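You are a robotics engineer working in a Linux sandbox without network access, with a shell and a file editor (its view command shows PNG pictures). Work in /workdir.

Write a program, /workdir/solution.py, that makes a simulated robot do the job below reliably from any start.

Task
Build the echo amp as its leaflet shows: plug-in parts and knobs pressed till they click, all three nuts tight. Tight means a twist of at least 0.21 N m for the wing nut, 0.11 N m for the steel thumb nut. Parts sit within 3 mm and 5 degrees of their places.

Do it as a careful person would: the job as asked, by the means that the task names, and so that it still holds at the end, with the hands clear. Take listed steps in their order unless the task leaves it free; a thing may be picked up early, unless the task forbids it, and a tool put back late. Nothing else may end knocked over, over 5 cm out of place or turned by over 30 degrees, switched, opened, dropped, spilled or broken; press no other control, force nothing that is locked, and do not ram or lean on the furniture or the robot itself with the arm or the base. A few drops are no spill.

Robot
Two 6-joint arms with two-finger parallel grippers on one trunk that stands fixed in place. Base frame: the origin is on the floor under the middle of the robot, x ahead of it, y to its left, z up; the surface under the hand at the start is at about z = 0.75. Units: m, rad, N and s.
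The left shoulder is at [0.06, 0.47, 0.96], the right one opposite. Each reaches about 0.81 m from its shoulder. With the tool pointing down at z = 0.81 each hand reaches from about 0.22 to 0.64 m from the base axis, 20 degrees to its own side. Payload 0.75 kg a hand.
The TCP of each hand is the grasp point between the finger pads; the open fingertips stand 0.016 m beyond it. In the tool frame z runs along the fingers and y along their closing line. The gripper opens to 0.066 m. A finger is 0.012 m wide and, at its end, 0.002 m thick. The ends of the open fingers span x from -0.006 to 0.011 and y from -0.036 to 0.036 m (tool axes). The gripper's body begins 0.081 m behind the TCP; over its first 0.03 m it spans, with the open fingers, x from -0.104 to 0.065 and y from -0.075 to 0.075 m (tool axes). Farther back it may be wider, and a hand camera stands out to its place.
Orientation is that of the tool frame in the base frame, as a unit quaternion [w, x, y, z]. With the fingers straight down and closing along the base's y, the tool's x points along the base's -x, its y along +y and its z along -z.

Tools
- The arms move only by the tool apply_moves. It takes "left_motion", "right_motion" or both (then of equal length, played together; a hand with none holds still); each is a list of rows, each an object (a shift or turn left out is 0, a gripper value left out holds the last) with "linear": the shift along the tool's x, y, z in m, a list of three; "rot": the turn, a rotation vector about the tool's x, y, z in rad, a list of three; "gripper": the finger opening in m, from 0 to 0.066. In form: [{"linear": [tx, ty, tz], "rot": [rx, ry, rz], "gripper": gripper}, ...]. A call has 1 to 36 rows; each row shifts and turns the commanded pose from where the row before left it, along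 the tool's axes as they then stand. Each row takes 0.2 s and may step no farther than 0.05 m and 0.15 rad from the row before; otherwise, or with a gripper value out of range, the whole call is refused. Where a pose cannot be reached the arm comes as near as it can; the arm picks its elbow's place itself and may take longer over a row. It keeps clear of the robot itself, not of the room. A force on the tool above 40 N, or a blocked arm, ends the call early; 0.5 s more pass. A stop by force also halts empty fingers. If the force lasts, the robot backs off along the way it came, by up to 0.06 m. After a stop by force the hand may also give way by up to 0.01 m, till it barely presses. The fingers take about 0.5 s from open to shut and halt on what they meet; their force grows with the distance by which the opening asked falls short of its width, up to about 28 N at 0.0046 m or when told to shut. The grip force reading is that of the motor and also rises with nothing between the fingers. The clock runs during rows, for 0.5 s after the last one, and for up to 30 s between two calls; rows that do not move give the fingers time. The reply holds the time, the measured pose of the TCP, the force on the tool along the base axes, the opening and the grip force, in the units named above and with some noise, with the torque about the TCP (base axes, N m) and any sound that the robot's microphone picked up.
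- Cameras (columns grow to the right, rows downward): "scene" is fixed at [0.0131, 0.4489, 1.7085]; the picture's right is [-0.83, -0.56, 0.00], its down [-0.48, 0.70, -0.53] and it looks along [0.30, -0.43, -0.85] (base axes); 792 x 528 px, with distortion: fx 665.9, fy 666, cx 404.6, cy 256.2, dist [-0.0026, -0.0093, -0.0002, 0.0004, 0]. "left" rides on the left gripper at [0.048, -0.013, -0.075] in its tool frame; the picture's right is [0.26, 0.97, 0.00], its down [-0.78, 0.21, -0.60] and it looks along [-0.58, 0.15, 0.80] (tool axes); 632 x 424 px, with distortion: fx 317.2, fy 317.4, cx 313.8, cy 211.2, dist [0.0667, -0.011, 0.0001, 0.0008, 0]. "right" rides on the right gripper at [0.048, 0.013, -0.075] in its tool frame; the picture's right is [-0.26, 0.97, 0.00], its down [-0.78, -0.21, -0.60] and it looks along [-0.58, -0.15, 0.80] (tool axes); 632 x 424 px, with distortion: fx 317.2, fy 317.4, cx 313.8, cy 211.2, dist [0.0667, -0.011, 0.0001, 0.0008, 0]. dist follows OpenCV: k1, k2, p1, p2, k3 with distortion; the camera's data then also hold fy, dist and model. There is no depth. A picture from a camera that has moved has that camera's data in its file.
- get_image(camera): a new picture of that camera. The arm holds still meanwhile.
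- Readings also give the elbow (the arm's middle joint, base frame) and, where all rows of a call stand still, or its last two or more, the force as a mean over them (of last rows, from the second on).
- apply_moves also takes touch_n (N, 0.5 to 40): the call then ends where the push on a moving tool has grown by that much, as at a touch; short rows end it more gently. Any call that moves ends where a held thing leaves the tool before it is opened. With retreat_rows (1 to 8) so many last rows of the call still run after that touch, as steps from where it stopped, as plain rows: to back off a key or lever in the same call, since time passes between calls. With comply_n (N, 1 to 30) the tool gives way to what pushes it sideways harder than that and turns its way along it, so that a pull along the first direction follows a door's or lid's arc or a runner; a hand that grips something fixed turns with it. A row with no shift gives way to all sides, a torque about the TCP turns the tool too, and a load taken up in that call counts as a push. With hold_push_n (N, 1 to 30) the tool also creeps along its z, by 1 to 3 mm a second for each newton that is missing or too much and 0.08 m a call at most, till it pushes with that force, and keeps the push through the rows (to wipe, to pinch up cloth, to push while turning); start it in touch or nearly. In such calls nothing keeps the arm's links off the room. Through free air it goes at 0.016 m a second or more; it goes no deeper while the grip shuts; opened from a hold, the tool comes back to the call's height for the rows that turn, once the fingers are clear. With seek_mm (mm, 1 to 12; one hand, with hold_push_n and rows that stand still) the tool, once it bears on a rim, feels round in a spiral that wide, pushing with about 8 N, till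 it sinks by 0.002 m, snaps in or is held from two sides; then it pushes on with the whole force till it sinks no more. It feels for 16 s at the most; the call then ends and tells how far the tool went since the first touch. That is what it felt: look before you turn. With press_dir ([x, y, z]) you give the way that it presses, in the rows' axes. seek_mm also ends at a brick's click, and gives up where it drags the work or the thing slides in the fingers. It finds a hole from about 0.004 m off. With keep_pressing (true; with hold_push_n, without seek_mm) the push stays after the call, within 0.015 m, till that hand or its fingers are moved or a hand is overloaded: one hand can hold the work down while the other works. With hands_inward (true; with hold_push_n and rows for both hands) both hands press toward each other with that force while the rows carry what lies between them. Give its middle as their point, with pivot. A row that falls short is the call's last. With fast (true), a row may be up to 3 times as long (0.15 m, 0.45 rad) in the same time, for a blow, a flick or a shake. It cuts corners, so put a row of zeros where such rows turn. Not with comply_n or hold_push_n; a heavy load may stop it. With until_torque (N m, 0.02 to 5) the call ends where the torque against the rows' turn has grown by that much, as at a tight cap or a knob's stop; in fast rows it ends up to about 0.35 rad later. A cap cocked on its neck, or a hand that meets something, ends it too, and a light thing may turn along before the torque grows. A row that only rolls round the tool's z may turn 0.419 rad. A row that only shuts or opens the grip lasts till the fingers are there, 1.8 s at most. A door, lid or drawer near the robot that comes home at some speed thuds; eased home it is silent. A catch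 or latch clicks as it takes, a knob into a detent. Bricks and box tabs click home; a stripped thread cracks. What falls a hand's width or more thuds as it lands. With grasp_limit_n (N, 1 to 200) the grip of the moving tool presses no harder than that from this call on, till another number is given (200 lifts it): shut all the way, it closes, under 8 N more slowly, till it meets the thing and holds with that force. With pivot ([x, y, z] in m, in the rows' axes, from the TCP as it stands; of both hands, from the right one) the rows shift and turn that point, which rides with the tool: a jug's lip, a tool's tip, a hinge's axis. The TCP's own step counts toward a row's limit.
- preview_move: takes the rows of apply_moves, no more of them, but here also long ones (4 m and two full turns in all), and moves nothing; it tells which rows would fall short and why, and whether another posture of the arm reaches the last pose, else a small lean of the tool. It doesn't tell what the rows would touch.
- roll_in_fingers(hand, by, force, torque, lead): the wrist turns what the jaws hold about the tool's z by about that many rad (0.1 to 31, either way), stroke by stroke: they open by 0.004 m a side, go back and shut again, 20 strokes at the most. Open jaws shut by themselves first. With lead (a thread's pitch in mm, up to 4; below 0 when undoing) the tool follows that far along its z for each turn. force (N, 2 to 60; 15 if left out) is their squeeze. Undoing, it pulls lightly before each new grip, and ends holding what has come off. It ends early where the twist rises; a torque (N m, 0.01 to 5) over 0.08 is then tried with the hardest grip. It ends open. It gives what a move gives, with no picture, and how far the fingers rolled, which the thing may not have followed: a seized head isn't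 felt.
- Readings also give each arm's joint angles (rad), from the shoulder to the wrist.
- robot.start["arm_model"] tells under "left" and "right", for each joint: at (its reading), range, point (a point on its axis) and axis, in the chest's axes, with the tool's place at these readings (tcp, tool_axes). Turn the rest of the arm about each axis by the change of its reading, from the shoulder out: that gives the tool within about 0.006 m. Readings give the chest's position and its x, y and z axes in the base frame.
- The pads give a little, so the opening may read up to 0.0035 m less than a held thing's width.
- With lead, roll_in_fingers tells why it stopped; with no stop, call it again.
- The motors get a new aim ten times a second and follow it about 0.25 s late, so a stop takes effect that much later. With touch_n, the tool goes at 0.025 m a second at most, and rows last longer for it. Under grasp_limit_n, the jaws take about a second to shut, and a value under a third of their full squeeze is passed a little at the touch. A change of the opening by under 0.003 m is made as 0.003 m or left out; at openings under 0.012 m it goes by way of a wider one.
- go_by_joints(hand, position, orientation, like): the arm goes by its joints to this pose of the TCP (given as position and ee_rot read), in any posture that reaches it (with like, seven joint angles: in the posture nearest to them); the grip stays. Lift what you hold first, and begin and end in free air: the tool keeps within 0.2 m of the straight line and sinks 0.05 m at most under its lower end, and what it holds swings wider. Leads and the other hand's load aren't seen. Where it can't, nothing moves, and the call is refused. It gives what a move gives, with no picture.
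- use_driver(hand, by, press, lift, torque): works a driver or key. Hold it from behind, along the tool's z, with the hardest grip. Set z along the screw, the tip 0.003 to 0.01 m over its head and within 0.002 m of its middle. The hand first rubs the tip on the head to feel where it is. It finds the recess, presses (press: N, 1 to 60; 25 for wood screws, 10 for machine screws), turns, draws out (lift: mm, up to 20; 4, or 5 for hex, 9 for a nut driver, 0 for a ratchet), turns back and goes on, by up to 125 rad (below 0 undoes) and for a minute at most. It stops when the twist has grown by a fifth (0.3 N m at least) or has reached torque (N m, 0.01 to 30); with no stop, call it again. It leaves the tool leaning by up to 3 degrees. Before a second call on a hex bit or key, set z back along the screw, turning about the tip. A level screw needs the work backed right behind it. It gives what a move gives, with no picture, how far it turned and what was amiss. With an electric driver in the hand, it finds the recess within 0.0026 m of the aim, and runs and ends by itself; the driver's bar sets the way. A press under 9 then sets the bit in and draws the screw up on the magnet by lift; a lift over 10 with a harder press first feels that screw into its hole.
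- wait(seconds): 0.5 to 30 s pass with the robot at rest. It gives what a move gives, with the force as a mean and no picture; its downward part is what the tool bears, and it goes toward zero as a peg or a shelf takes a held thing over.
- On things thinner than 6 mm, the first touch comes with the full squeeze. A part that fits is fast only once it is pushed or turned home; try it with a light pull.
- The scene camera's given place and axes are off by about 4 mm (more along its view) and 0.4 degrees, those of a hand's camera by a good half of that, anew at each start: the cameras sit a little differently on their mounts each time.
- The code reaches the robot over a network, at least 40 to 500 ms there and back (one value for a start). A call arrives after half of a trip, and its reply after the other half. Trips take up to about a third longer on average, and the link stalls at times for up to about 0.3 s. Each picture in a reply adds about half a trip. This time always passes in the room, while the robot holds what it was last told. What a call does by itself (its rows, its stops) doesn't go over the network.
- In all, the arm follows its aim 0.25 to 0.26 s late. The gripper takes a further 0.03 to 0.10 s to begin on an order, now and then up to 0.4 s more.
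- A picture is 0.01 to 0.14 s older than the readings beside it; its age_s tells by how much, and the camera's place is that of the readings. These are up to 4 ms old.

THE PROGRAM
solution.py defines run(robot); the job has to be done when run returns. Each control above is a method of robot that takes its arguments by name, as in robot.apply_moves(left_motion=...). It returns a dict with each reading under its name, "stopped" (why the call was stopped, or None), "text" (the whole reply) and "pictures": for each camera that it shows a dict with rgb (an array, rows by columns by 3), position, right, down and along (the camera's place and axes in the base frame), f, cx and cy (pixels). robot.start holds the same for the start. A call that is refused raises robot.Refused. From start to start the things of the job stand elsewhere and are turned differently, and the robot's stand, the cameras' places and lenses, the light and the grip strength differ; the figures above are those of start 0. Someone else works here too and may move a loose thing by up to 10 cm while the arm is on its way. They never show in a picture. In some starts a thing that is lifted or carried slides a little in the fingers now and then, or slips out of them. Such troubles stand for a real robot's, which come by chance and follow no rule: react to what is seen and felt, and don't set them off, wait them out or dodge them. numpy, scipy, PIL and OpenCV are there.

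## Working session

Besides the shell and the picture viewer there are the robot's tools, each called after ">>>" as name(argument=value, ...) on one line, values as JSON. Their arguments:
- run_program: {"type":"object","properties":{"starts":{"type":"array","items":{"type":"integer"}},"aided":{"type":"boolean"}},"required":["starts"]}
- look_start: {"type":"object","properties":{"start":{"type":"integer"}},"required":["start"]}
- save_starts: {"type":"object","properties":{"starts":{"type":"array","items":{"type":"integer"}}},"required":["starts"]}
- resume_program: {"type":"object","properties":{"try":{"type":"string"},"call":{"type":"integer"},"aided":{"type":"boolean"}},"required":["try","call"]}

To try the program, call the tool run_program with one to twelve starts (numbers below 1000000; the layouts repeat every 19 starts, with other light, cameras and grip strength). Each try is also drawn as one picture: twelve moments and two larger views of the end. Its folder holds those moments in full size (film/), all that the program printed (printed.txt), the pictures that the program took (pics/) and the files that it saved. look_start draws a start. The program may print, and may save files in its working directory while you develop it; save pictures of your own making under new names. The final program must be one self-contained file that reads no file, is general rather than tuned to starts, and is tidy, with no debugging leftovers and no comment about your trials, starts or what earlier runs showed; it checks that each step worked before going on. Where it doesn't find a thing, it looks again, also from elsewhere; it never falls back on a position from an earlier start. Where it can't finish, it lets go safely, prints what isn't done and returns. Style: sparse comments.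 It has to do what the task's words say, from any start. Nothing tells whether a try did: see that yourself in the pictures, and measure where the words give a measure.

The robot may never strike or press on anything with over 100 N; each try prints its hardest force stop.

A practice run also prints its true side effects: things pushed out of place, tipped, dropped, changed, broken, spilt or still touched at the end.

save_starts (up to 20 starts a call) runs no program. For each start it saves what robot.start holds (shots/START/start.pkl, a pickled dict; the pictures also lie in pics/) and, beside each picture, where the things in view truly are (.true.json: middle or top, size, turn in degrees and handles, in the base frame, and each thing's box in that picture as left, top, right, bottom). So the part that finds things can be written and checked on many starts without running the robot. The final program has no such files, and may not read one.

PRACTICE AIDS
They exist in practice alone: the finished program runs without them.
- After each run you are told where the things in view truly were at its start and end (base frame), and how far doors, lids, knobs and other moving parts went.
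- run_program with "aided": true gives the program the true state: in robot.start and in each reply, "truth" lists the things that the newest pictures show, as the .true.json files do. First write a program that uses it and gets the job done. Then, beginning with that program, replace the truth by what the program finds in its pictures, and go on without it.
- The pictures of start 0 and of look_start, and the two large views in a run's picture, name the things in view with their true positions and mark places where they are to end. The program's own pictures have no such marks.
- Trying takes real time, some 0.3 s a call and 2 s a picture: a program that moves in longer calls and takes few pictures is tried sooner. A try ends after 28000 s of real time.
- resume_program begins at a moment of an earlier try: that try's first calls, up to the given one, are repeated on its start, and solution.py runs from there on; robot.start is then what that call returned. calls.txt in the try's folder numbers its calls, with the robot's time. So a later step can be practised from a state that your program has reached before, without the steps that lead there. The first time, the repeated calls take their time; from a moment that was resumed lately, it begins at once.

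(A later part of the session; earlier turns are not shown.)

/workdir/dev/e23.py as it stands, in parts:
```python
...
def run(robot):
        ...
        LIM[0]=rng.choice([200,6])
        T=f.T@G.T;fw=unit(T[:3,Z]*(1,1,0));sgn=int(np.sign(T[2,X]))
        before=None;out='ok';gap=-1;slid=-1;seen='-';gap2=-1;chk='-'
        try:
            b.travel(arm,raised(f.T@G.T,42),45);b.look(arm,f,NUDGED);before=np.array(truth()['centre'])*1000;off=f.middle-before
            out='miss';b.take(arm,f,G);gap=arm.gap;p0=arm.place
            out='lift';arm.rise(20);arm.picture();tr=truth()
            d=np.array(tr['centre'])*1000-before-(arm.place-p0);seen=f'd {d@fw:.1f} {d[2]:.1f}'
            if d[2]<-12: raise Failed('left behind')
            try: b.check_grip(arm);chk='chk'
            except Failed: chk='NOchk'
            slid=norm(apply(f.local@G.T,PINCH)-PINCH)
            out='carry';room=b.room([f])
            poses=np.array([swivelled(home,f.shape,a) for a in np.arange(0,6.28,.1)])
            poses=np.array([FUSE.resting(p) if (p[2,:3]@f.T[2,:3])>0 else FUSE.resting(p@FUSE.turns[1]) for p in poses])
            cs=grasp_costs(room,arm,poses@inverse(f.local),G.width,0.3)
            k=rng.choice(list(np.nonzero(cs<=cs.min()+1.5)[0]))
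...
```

```bash
cd /workdir; for f in runs/07[5-8]*/log.txt runs/06[5-9]*/log.txt; do awk -v f=$f '/^PLAN/{p=$0} /^FAIL/{print substr(f,6,13), substr($0,6,75), "|", substr(p,6,58)}' $f; done | grep -v "left the t" | sed "s/Failed('//; s/').*|/ |/" | cut -c1-150 | head -120
```

```text
075_start282/ the ring transformer is not in the fingers as it was | ring transformer left grip 0 56 tilt 0 at [391. 319. 750.]
075_start288/ the heat sink is not where it was | heat sink right grip 27 40.0 tilt 0 at [ 521. -345.  757.]
075_start295/ the fuse did not stay as it was set down | fuse right grip 23 19.0 tilt 40 at [ 286. -173.  752.] sto
075_start295/ the fuse is not in the fingers as it was | fuse right grip 36 19.0 tilt 50 at [ 434. -412.  767.] sto
075_start296/ no thumb nut is in sight | thumb nut left grip 0 14 tilt 0 at [449. 200. 750.] stop N
075_start297/ the knob is not where it was | knob left grip 0 19 tilt 0 at [507. 512. 750.] stop None 0
075_start299/ the hood does not go down to its seat | hood left grip 0 9 tilt 0 at [528. 376. 750.] stop None 0.
075_start301/ the amp is not where it was | wing nut left grip 0 13.0 tilt 0 at [542. 361. 750.] stop 
076_start304/ the heat sink is not where it was | heat sink right grip 32 40.0 tilt 24 at [ 573. -283.  757.
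076_start309/ the tone board is not where it was | tone board right grip 26 13.5 tilt 0 at [ 529. -239.  751.
078_start317/ the clamp disc is not in the fingers as it was | clamp disc left grip 7 16 tilt 32 at [631. 170. 750.] stop
078_start318/ the fuse is not where it was | fuse right grip 14 19.0 tilt 0 at [ 446. -276.  752.] stop
065_start210/ the clamp disc is not in the fingers as it was | clamp disc left grip 0 16 tilt 0 at [320. 275. 750.] stop 
065_start210/ the amp is not where it was | thumb nut right grip 0 14 tilt 0 at [ 280. -419.  750.] st
065_start211/ the grip missed the hood | hood left grip 0 9 tilt 0 at [453. 416. 750.] stop None 0.
065_start212/ the ring transformer is not where it was | ring transformer left grip 0 56 tilt 0 at [352. 349. 750.]
065_start214/ the clamp disc is not where it was | clamp disc left grip 0 16 tilt 0 at [357. 316. 750.] stop 
065_start225/ the knob is not where it was | knob left grip 3 19 tilt 16 at [613. 327. 750.] stop (arra
065_start225/ no way to bring the wing nut to its place | knob left grip 3 19 tilt 16 at [613. 327. 750.] stop (arra
065_start225/ no wing nut is in sight | knob left grip 3 19 tilt 16 at [613. 327. 750.] stop (arra
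065_start225/ no wing nut is in sight | knob left grip 3 19 tilt 16 at [613. 327. 750.] stop (arra
065_start225/ no wing nut is in sight | knob left grip 3 19 tilt 16 at [613. 327. 750.] stop (arra
065_start227/ no knob is in sight | knob left grip 0 19 tilt 0 at [318. 431. 750.] stop None 0
066_start228/ no way to bring the knob to its place | knob left grip 0 19 tilt 0 at [316. 243. 750.] stop None 0
066_start228/ no free way for the arm | knob left grip 0 19 tilt 0 at [442. 200. 750.] stop None 0
066_start228/ the knob is not in its socket | knob left grip 0 19 tilt 0 at [442. 200. 750.] stop None 0
066_start228/ no knob is in sight | knob left grip 0 19 tilt 0 at [442. 200. 750.] stop None 0
066_start228/ no knob is in sight | knob left grip 0 19 tilt 0 at [442. 200. 750.] stop None 0
066_start229/ the hood is not where it was | hood left grip 0 9 tilt 0 at [472. 341. 749.] stop None 0.
066_start230/ the chassis is not where it was left | fuse right grip 27 19.0 tilt 1 at [320.  19. 753.] stop (a
066_start230/ the ring transformer is not where it was | ring transformer left grip 0 56 tilt 0 at [324. 339. 751.]
066_start231/ the grip missed the fuse | fuse right grip 100 25.37996256892433 tilt 32 at [ 675. -2
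066_start231/ no way to bring the fuse to its place | fuse right grip 100 25.37996256892433 tilt 32 at [ 675. -2
066_start231/ no way to bring the fuse to its place | fuse right grip 100 25.37996256892433 tilt 32 at [ 675. -2
066_start231/ no way to bring the fuse to its place | fuse right grip 100 25.37996256892433 tilt 32 at [ 675. -2
066_start231/ no way to bring the fuse to its place | fuse right grip 100 25.37996256892433 tilt 32 at [ 675. -2
066_start232/ the hood is not where it was | hood left grip 0 9 tilt 0 at [454. 227. 750.] stop None 0.
066_start233/ the capacitor is not where it was | capacitor left grip 0 16.0 tilt 0 at [439.  60. 750.] stop
066_start238/ no way to bring the main board to its place | main board right grip 13 56.0 tilt 0 at [ 498. -202.  762.
067_start239/ the wing nut is not where it was | wing nut left grip 0 13.0 tilt 0 at [298. 155. 750.] stop 
067_start239/ no thumb nut is in sight | thumb nut left grip 0 14 tilt 0 at [451. 200. 750.] stop N
067_start240/ the relay is not where it was | relay right grip 0 15.0 tilt 0 at [323. -72. 750.] stop (a
067_start243/ the tone board is not where it was | tone board right grip 0 13.5 tilt 0 at [ 365. -479.  750.]
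067_start243/ the capacitor is not in the fingers as it was | capacitor right grip 0 16.0 tilt 0 at [ 540. -420.  750.] 
067_start244/ the wing nut is not where it was | wing nut left grip 134 31.5 tilt 32 at [622. 193. 750.] st
067_start244/ the ring transformer is not in the fingers as it was | ring transformer left grip 0 56 tilt 0 at [391. 320. 750.]
067_start244/ Overloaded('stopped (right hand): the force on the tool passed its limit at | fuse right grip 115 24.603904891247268 tilt 40 at [ 609. -
067_start246/ the clamp disc is not where it was | clamp disc left grip 1 16 tilt 8 at [314. 127. 750.] stop 
067_start246/ the relay has slipped off its socket | relay right grip 1 15.0 tilt 8 at [ 528. -230.  750.] stop
067_start247/ the relay is not where it was | relay right grip 0 15.0 tilt 0 at [ 313. -351.  750.] stop
067_start247/ no way to bring the knob to its place | knob left grip 0 19 tilt 0 at [316. 243. 750.] stop None 0
067_start248/ the relay is not where it was | relay right grip 0 15.0 tilt 0 at [ 587. -280.  750.] stop
067_start248/ the grip missed the thumb nut | thumb nut right grip 0 14 tilt 0 at [ 280. -420.  750.] st
067_start248/ the thumb nut is not on its thread | thumb nut right grip 0 14 tilt 0 at [ 280. -420.  750.] st
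067_start248/ no thumb nut is in sight | thumb nut right grip 0 14 tilt 0 at [ 280. -420.  750.] st
067_start248/ no thumb nut is in sight | thumb nut right grip 0 14 tilt 0 at [ 280. -420.  750.] st
067_start248/ no thumb nut is in sight | thumb nut right grip 0 14 tilt 0 at [ 280. -420.  750.] st
067_start250/ the ring transformer is not in the fingers as it was | ring transformer left grip 0 56 tilt 0 at [372.  13. 750.]
067_start250/ the fuse is not in the fingers as it was | fuse right grip 126 24.603904891247268 tilt 32 at [ 675. -
067_start250/ the thumb nut is not in the fingers as it was | thumb nut left grip 6 14 tilt 24 at [500.  -1. 750.] stop 
067_start250/ the thumb nut is not in the fingers as it was | thumb nut left grip 0 14 tilt 0 at [463. 221. 750.] stop N
067_start250/ the thumb nut is not in the fingers as it was | thumb nut left grip 0 14 tilt 0 at [461. 229. 750.] stop N
067_start250/ the thumb nut is not in the fingers as it was | thumb nut left grip 0 14 tilt 0 at [462. 228. 750.] stop N
067_start250/ the thumb nut is not in the fingers as it was | thumb nut left grip 0 14 tilt 0 at [462. 229. 750.] stop N
068_start249/ the relay is not in the fingers as it was | relay right grip 0 15.0 tilt 0 at [ 545. -338.  750.] stop
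068_start249/ the blue module is not in the fingers as it was | blue module right grip 1 5 tilt 8 at [301. -89. 754.] stop
068_start249/ the knob is not in the fingers as it was | knob left grip 0 19 tilt 0 at [511. 350. 750.] stop None 0
068_start249/ the knob does not go in | knob left grip 0 19 tilt 0 at [393. 283. 750.] stop None 0
068_start259/ no free way for the arm | tone board right grip 10 13.5 tilt 40 at [ 662. -272.  750
068_start259/ the relay is not in the fingers as it was | relay right grip 0 15.0 tilt 0 at [ 392. -319.  750.] stop
068_start259/ the blue module is not in the fingers as it was | blue module right grip 1 5 tilt 8 at [ 421. -104.  754.] s
068_start259/ no blue module is in sight | blue module right grip 1 5 tilt 8 at [ 421. -104.  754.] s
068_start259/ no blue module is in sight | hood left grip 0 9 tilt 0 at [495. 329. 750.] stop (array(
068_start259/ no blue module is in sight | hood left grip 0 9 tilt 0 at [495. 329. 750.] stop (array(
068_start259/ no blue module is in sight | hood left grip 0 9 tilt 0 at [495. 329. 750.] stop (array(
068_start260/ the hood is not where it was | hood left grip 5 9 tilt 24 at [476. 175. 750.] stop None 6
068_start260/ the thumb nut is not in the fingers as it was | thumb nut right grip 0 14 tilt 0 at [ 488. -553.  750.] st
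068_start260/ the thumb nut is not where it was | thumb nut right grip 0 14 tilt 0 at [433. -62. 811.] stop 
068_start260/ no thumb nut is in sight | thumb nut right grip 0 14 tilt 0 at [433. -62. 811.] stop 
068_start260/ the knob is not in the fingers as it was | knob left grip 1 19 tilt 9 at [620. 269. 750.] stop None 0
069_start263/ the fuse is not in the fingers as it was | fuse right grip 89 23.88032183861945 tilt 40 at [ 609. -29
069_start265/ the heat sink is not where it was | heat sink right grip 36 40.0 tilt 49 at [301. -41. 782.] s
069_start265/ no heat sink is in sight | heat sink right grip 36 40.0 tilt 49 at [301. -41. 782.] s
069_start265/ no heat sink is in sight | hood left grip 0 9 tilt 0 at [470. 385. 749.] stop (array(
069_start265/ the heat sink did not stay as it was set down | heat sink left grip 26 40.0 tilt 42 at [520. 400. 782.] st
069_start265/ no heat sink is in sight | heat sink left grip 26 40.0 tilt 42 at [520. 400. 782.] st
069_start266/ no way to bring the knob to its place | knob left grip 0 19 tilt 0 at [316. 243. 750.] stop None 0
069_start269/ the grip missed the fuse | fuse right grip 128 24.603904891247268 tilt 40 at [ 675. -
069_start269/ no way to bring the fuse to its place | fuse right grip 128 24.603904891247268 tilt 40 at [ 675. -
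069_start269/ no way to bring the fuse to its place | fuse right grip 128 24.603904891247268 tilt 40 at [ 675. -
069_start269/ no way to bring the fuse to its place | fuse right grip 128 24.603904891247268 tilt 40 at [ 675. -
069_start269/ no way to bring the fuse to its place | fuse right grip 128 24.603904891247268 tilt 40 at [ 675. -
069_start270/ the chassis is not in sight | 
069_start270/ the chassis is not in sight | 
069_start270/ the chassis is not in sight | 
069_start270/ the chassis is not in sight | 
069_start270/ the chassis is not in sight | 
069_start273/ the capacitor is not where it was | capacitor right grip 36 16.0 tilt 50 at [ 412. -338.  776.
069_start273/ the capacitor is not where it was | capacitor right grip 1 16.0 tilt 8 at [ 424. -316.  750.] 
069_start273/ the capacitor is not in the fingers as it was | capacitor right grip 1 16.0 tilt 8 at [ 424. -317.  750.] 
069_start273/ the capacitor is not where it was | capacitor right grip 36 16.0 tilt 50 at [ 411. -338.  776.
069_start273/ the capacitor is not in the fingers as it was | capacitor right grip 36 16.0 tilt 50 at [ 412. -338.  778.
```

```bash
cd /workdir; grep -n -A22 "PLAN main" runs/076_start308/log.txt | cut -c1-170 | head -60; for f in runs/0[67]*/log.txt; do awk -v f=$f '/^PLAN/{m=($0 ~ /main.*11.5/); if(m) printf "\n%s g%s ", substr(f,6,12), $6} m&&/slid/{printf "%s/%s ", $2,$3}' $f; done; grep -n "MAIN = " -B12 -A12 dev/src/p2_parts.py
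```

```text
36:PLAN main board right grip 53 11.5 tilt 8 at [ 520. -253.  761.] stop None 6.6
37-  v15 r|chass 0.95/405 0.8 0.1|tone  0.91/508 0.3 0.2
38-   tight main board [-0.   0.6  0.8]
39-  v16 r|main  0.76/527 0.3 0.5
40-    #192 ap t=346.9 stopped in row 4 (right hand): the held thing left the tool; the commanded pose is now the []
41-
42-FAIL Stopped('stopped in row 4 (right hand): the held thing left the tool; the commanded pose is now the measured one') call:1052 < follow:1070 < steer:1952 < travel:1
43-SAVED f1 call 192 t 346.9
44-Setback: stopped in row 4 (right hand): the held thing left the tool; the commanded pose is now the measured one.
45-|main 1.37* 0.22 0.15 0.08SAVED s6_1 call 258 t 471.8
46-===== 6 main board
47:PLAN main board right grip 4 56.0 tilt 16 at [ 499. -244.  761.] stop None 2.3
48-  v17 r|chass 0.86/390 0.3 0.0|tone  0.85/202 0.1 0.1
49-  v18 r|main  0.71/497 1.3 0.4
50-  v19 r|chass 0.81/105 0.3 0.0|tone  0.80/132 0.1 0.0|main  0.70/494 0.1 0.1
51-  v20 r|chass 0.82/97 0.1 0.0|tone  0.89/60 0.0 0.0|main  0.69/489 0.0 0.0
52-   enter 0 1 [ 0.6  11.37] [0.44 3.89] [0. 0. 0.] [1.7 1.9 3.5]
53-   press 3 [ 2.6  4.7 12.5] -0.1 
54-   seat [0.32 0.2 ]
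55-  v21 r|chass 0.77/213 0.2 0.0|tone  0.82/148 0.0 0.0|main  0.71/494 0.6 0.1
56-   left True [ 0.59 -0.  ]
57-SAVED s7_1 call 293 t 524.1
58-===== 7 fuse
59-  v22 r top fuse [-0.] 0.98
60-  v23 r top fuse [ 0.   -0.21] 0.94
61-PLAN fuse right grip 27 19.0 tilt 0 at [ 324. -357.  753.] stop (array([ 546., -374.,  752.]), 90) 10.8
62-  v24 r|fuse 0.94/79 0.3 2.7
63-  v25 r|fuse 0.90/61 0.4 7.9
64-  v26 r|fuse 0.92/95 1.3 0.1
65-PLAN fuse right grip 23 19.0 tilt 40 at [ 546. -373.  752.] stop (array([ 540., -380.,  750.]), 0) 9.3
66-  v27 r|fuse 0.95/66 0.3 0.1
67-  v28 r|fuse 0.99/63 0.2 1.2
68-  v29 r|fuse 0.96/107 1.6 1.5
69-PLAN fuse right grip 0 19.0 tilt 0 at [ 541. -381.  750.] stop None 0.0

064_start208 g55 
064_start209 g53 
065_start213 g53 
065_start214 g53 
065_start218 g55 3.1/10.2 
065_start227 g55 
066_start225 g53 
066_start231 g53 
066_start232 g53 
066_start233 g53 
066_start237 g55 
067_start242 g57 4.0/10.0 3.9/10.0 
067_start244 g53 
067_start246 g55 
067_start247 g53 
067_start250 g53 
069_start265 g55 
069_start266 g53 
069_start271 g53 
075_start289 g53 
075_start294 g55 
075_start299 g57 3.5/10.1 3.4/10.1 
075_start299 g68 
075_start301 g53 
076_start308 g53 
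076_start309 g55 
078_start318 g66 274-
275-CHASSIS = Kind("chassis", chassis_shape(), 1, [Pinch((0, -46, 22), 0, 8), Pinch((0, -46, 22), 90, 24, 1.5)])
276-RING = Kind("ring transformer", ring_shape(), 24, [Pinch((0, 0, 13), 0, 56)], falls=[(X, 90)], teeter=34, weight=2.0)
277-DISC = Kind("clamp disc", disc_shape(), 24, [Pinch((0, 0, 7.8), 0, 16)])
278-WING = Kind("wing nut", wing_shape(), 2, [Pinch((0, 0, 8), 90, 13), Pinch((0, 0, 9), 0, 32, 2)]
279-            + [Pinch((0, 0, 8), 90 + off, 13.5, MAKESHIFT + (off / 30) ** 2) for off in (-55, -42, -25, 25, 42, 55)]
280-            + [Pinch((0, 0, 9), off, 31.5, MAKESHIFT + 1) for off in (-10, 10)],
281-            falls=[(X, 90)], ahead=1.0)
282-TONE = Kind("tone board", tone_shape(), 1, [Pinch((x, 0, 9.5), 90, 13.5, slack=5, floor=4.3) for x in (-19, 19)]
283-            + [Pinch((x, -1.5, 9.5), 0, 13.5, abs(x) / 19, slack=4.5, floor=4.3) for x, _ in SHAFTS]
284-            + [Pinch((x, 0, 22), 0, 6, MAKESHIFT + (x / 30) ** 2, floor=15) for x, _ in SHAFTS],
285-            falls=[(X, -103), (X, 103)], teeter=39, perch=1.0)
286:MAIN = Kind("main board", main_shape(), 1, [Pinch((14, 0, 2.5), 90, 56), Pinch((14, 0.5, 6), 90, 54, 1.5, floor=1.4),
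287-                                            Pinch((-12, -0.5, 7.6), 0, 11.5, 3, slack=5, floor=2.3)]
288-            + [Pinch((14, 0, -0.4), 90, 56, 0.5, cant) for cant in (-8, 8)], perch=11.0)
289-CAP = Kind("capacitor", cap_shape(), 24, [Pinch((0, 0, 17), 0, 16)], lies=True,
290-           badge=([(x, y, 26) for x in (-2, 2) for y in (-2, 2)], [(x, 7, z) for x in (-3, 3) for z in (6, 20)]))
291-RELAY = Kind("relay", relay_shape(), 2, [Pinch((0, 0, 12), 0, 15), Pinch((0, 0, 12), 90, 19)]
292-             + skewed((0, 0, 10), 15, 19), falls=[(X, 90), (Y, 90)])
293-FUSE = Kind("fuse", fuse_shape(), 2, [Pinch((0, 0, 12), 0, 19), Pinch((0, 0, 12), 90, 5)], lies=True,
294-            badge=([(x, 0, 17) for x in (-5.6, -4.4, 4.4, 5.6)], [(x, 0, 17) for x in (-1.5, -0.5, 0.5, 1.5)]))
295-SINK = Kind("heat sink", sink_shape(), 2, [Pinch((0, 0, 21), 0, 40), Pinch((0, 0, 24), 90, 14)], lies=True)
296-MODULE_PINCHES = [Pinch((0, 0, 22), 0, 5), Pinch((0, 0, 24), 90, 24)]
297-BLUE_MODULE = Kind("blue module", module_shape(BLUE, BLACK), 2, MODULE_PINCHES, falls=[(Y, 92)], perch=4.0)
298-RED_MODULE = Kind("red module", module_shape(RED, SILVER), 2, MODULE_PINCHES, falls=[(Y, 92)], perch=4.0)
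```

```bash
cd /workdir/dev; grep -v "# DEV$" src/p6_room.py; grep -n "def follow" -A32 src/p5_arm.py;  grep -n "def grip" -A18 src/p5_arm.py; grep -n "def rise" -A12 src/p5_arm.py
```

```text
# ---------------------------------------------------------------- room to move

def skin(near, far, pace):
    """Points on the sides of a frustum between two rectangles (z, x from, x to, y from, y to)."""
    points = []
    for z, x0, x1, y0, y1 in np.linspace(near, far, int(abs(far[0] - near[0]) / pace) + 2):
        points += [(x, y, z) for x in np.linspace(x0, x1, int((x1 - x0) / pace) + 2) for y in (y0, y1)]
        points += [(x, y, z) for y in np.linspace(y0, y1, int((y1 - y0) / pace) + 2)[1:-1] for x in (x0, x1)]
    return np.array(points)


def block(x0, x1, y0, y1, z0, z1, pace=11):
    axes = [np.linspace(a, b, int((b - a) / pace) + 2) for a, b in ((x0, x1), (y0, y1))]
    return np.r_[[(x, y, z1) for x in axes[0] for y in axes[1]], skin((z0, x0, x1, y0, y1), (z1, x0, x1, y0, y1), 22)]


TIP_POINTS = skin((16, -3, 9, 0, 2.3), (-15, -13, 16, 0, 15.5), 3.5)
SHANK_POINTS = np.r_[skin(FINGER[1], FINGER[2], 7), skin(FINGER[2], FINGER[3], 12)]
BODY_POINTS = np.r_[block(-20, 32, -75, 75, -110, -78), block(40, 66, -27, 27, -95, -68),
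                    block(-104, -60, -22, 22, -135, -88), block(-40, 40, -40, 40, -230, -110, 40)]
BODY_CORNERS = BODY_POINTS[ConvexHull(BODY_POINTS).vertices]
TRUNK_X = 150
TIGHT, EASY, WIDE = (1, 3, 7), (4, 8, 14), (14, 14, 22)


class Room:
    """A height map of the table and what stands on it, also grown sideways by some margins."""

    CORNER, SIZE = np.array([100, -900]), (850, 1700)

    def __init__(self, ground, bodies):
        self.maps = {0: ground.copy()}
        self.maps[0][:TRUNK_X - self.CORNER[X]] = 1100
        for shape, T in bodies:
            for hull in shape.hulls:
                self.stamp(self.maps[0], apply(T, hull))
        grown = self.maps[0]
        for margin in range(1, max(WIDE) + 1):
            grown = cv2.dilate(grown, cv2.getStructuringElement(cv2.MORPH_CROSS if margin % 2 == 0 else cv2.MORPH_RECT, (3, 3)))
            if margin in TIGHT + EASY + WIDE:
                self.maps[margin] = grown
        self.radii = cv2.distanceTransform((self.maps[0] == TABLE_Z).astype(np.uint8), cv2.DIST_L2, 3)

    @classmethod
    def stamp(cls, heights, points):
        cells = np.clip((points[:, :2] - cls.CORNER).round().astype(np.int32), 0, np.array(cls.SIZE) - 1)
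        low, high = cells.min(0), cells.max(0) + 1
        mask = np.zeros(high - low, np.uint8)
        cv2.fillConvexPoly(mask, cv2.convexHull(np.ascontiguousarray((cells - low)[:, ::-1])), 1)
        patch = heights[low[0]:high[0], low[1]:high[1]]
        np.maximum(patch, mask * np.float32(points[:, Z].max()), out=patch)

    @classmethod
    def cells(cls, points):
        return tuple(np.clip((points[..., k] - cls.CORNER[k] + 0.5).astype(np.int32), 0, cls.SIZE[k] - 1) for k in (X, Y))

    def above(self, poses, points, margin):
        """For each pose, how far the lowest of its points stays above the map."""
        batches = (placed(np.float32(poses[k:k + 200]), np.float32(points)) for k in range(0, len(poses), 200))
        return np.concatenate([(batch[..., Z] - self.maps[margin][self.cells(batch)]).min(1) for batch in batches])

    def clearance(self, poses, opening, margins):
        """For each tool pose, how far the hand could still sink."""
        least = self.above(poses, BODY_POINTS, margins[2]) - margins[2]
        for side in (-1, 1):
            fingers = shifted(poses, side * np.reshape(opening, (-1, 1)) / 2 * poses[:, :3, Y])
            for points, margin, spare in ((TIP_POINTS, margins[0], -1.5), (SHANK_POINTS, margins[1], margins[1])):
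                least = np.minimum(least, self.above(fingers, points * (1, side, 1), margin) - spare)
        return least

    def free_radius(self, points):
        """How far these points are from the nearest thing or table edge."""
        return self.radii[self.cells(points)]

    def opening(self, T, grip):
        """The widest handy opening for a grip with the tool at T."""
        for slack, margins in ((9, EASY), (7, EASY), (5, EASY), (5, TIGHT), (4, TIGHT), (3, TIGHT)):
            opening = opening_for(grip.width, min(slack, grip.slack))
            if self.clearance(T[None], opening, margins)[0] >= 0:
                break
        return opening


def opening_for(width, slack):
    return np.minimum(66.0, width + 2 * slack)


def grasp_costs(room, arm, poses, widths, lean_cost, askew=False):
    """How awkward each tool pose is for this arm; infinite where it is out of reach or room."""
    shape, poses = poses.shape[:-2], poses.reshape(-1, 4, 4)
    widths, lean = np.broadcast_to(widths, shape).ravel(), np.pi - tilt_of(poses)
    cost = np.full(len(poses), np.inf)
    cant = np.maximum(np.abs(poses[:, Z, Y]) - 0.15, 0)
    left = np.nonzero((lean < 56 * DEG) & (cant <= 0.45 * askew))[0]
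    left = left[(poses[left, X, :3] @ BODY_CORNERS.T).min(1) + poses[left, X, 3] > TRUNK_X + 25]
    spare = np.minimum(arm.spare_reach(poses[left]), arm.spare_reach(raised(poses[left], 40)) + 2)
    left, spare = left[spare > 14], spare[spare > 14]
    cost[left] = lean_cost * (lean[left] / (16 * DEG)) ** 2 + 2 * np.maximum(1 - spare / 50, 0) ** 2 + 20 * cant[left]
    for slack, margins, fine in ((7, EASY, 1.0), (4, EASY, 2.0), (3, TIGHT, np.inf)):
        if len(left):
            left = left[room.clearance(poses[left], opening_for(widths[left], slack), margins) < 0]
            cost[left] += fine
    return cost.reshape(shape)


def hoisted(arm, T, height, drawn_in, least_x):
    """T lifted to a height and drawn toward the shoulder as far as the reach asks, or farther, but kept off the trunk."""
    T = raised(T, max(height - T[Z, 3], 0))
    wrist = apply(T, (0, 0, -HAND_LENGTH)) - arm.shoulder
    most = np.sqrt(max((STRETCH - 22) ** 2 - wrist[Z] ** 2, 1)) - drawn_in
    T = shifted(T, -np.r_[unit(wrist[:2]), 0] * max(norm(wrist[:2]) - most, 0))
    return shifted(T, (max(least_x - T[X, 3], 0), 0, 0))


def route(room, arm, goal, opening, cargo):
    """Joint angles that lead to the goal over everything; cargo holds points of what the hand carries."""
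    start, best = arm.T, (-np.inf, None)
    ways = itertools.product((825, 855, 890, 930, 980, 1040), (0, 60, 130, 200), (0, 60, 130, 200), (0, TRUNK_X + 150))
    for height, first_in, last_in, least_x in sorted(ways, key=lambda way: way[0] + sum(way[1:]) / 4):
        A, B = hoisted(arm, start, height, first_in, least_x), hoisted(arm, goal, height, last_in, least_x)
        if min(arm.spare_reach(A), arm.spare_reach(B)) < -10:
            continue
        a, b = arm.joints(A), arm.joints(B)
        path = arm.line(start, A) + list(np.linspace(a, b, int(np.abs(b - a).max() / 0.04) + 2)) + arm.line(B, goal)
        poses = shifted(chain(np.array(path) + arm.bend(a))[0], arm.shoulder)
        away = np.minimum(*(np.maximum(norm((poses - end)[:, :2, 3]), 100 * norm((poses - end)[:, :3, :3]).max(1))
                            for end in (start, goal)))
        off_table = len(cargo) and poses[:, X, 3].min() < min(start[X, 3], goal[X, 3], TABLE_EDGE + 20) - 8
        spare = -5.0 if off_table else np.inf
        for chosen, margins, rise in ((away > 20, WIDE, 22), ((away > 6) & (away <= 20), EASY, 8)):
            if chosen.any() and spare > best[0]:
                spare = min(spare, room.clearance(poses[chosen], opening, margins).min() - rise)
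                if len(cargo):
                    spare = min(spare, room.above(poses[chosen], cargo, margins[1]).min() - rise)
        if spare > best[0]:
            best = spare, arm.line(start, A, 40) + [a, b] + arm.line(B, goal, 40)
        if spare > 0:
            break
    if best[0] < -15:
        raise Failed("no free way for the arm")
    return best[1]


148:    def follow(self, path, opening=None, **options):
149-        """Plays joint aims as rows; slowly with a load, and near full stretch, where friction reads as a large force."""
150-        aims, fastest = [self.aim], 0.8 if self.held else 1
151-        for q in path:
152-            fine = chain(np.linspace(aims[-1], q, 21))[0]
153-            shift, swing = norm(np.diff(fine[:, :3, 3], axis=0)), norm(np.diff(fine[:, :3, :3], axis=0)).max(1)
154-            length = max(20 * shift.max() / 46, 20 * swing.max() / 0.12, np.abs(q - aims[-1]).max() / 0.14)
155-            count = int(length / np.clip(min(q[2], aims[-1][2]) - 0.2, 0.45, fastest) ** 2) + 1
156-            aims += list(np.linspace(aims[-1], q, count + 1)[1:])
157-        poses = chain(np.array(aims))[0]
158-        steps = [inverse(a) @ b for a, b in zip(poses, poses[1:])]
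159-        self.opening = self.opening if opening is None else opening
160-        rows = [{"linear": (s[:3, 3] / 1000).tolist(), "rot": turn_vector(s[:3, :3]).tolist(),
161-                 "gripper": float(self.opening) / 1000} for s in steps]
162-        for k in range(0, len(rows), 36):
163-            self.aim = aims[min(k + 36, len(rows))]
164-            self.call("apply_moves", **{f"{self.name}_motion": rows[k:k + 36]}, **options)
165-
166-    def pause(self):
167-        self.call("wait", seconds=0.5)
168-
169-    def grip(self, opening, gently=False):
170-        options = {"grasp_limit_n": 8 if gently else 200} if gently or self.gentle else {}
171-        try:
172-            self.follow([self.aim], opening, **options)
173-        except Stopped:
174-            self.follow([self.aim], opening, **options)
175-        self.gentle = gently
176-        if gently:
177-            self.pause()
178-
179-    def line(self, A, B, pace=25.0):
180-        """Joint angles along a straight way from one true pose to another."""
169:    def grip(self, opening, gently=False):
170-        options = {"grasp_limit_n": 8 if gently else 200} if gently or self.gentle else {}
171-        try:
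172-            self.follow([self.aim], opening, **options)
173-        except Stopped:
174-            self.follow([self.aim], opening, **options)
175-        self.gentle = gently
176-        if gently:
177-            self.pause()
178-
179-    def line(self, A, B, pace=25.0):
180-        """Joint angles along a straight way from one true pose to another."""
181-        step = twist_between(A, B)
182-        count = int(max(norm(step[:3]) / pace, norm(step[3:]) / 0.1)) + 1
183-        return [self.joints(nudged(A, step * (k + 1) / count)) for k in range(count)]
184-
185-    def go(self, q):
186-        """One smooth move of the joints to these aims."""
187-        T = shifted(chain(q)[0], self.shoulder)
226:    def rise(self, height):
227-        start, short = self.T, 0.0
228-        for _ in range(int(height / 40) + 4):
229-            if self.place[Z] > start[Z, 3] + height - 3:
230-                return
231-            part = min(height, self.place[Z] - start[Z, 3] + 40)
232-            self.reach(raised(start, part + short))
233-            short = np.clip(short + start[Z, 3] + part - self.place[Z], 0, 15)
234-
235-    def twist(self, angle, pace, limit=np.inf):
236-        """Rolls in steps, by this angle or up to a torque. The joint is a spring: its lag tells the torque at each step."""
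237-        start, turned, torques = self.aim, 0.0, [0.0]
238-        angle = min(angle, HIGHEST[5] - start[5])
```

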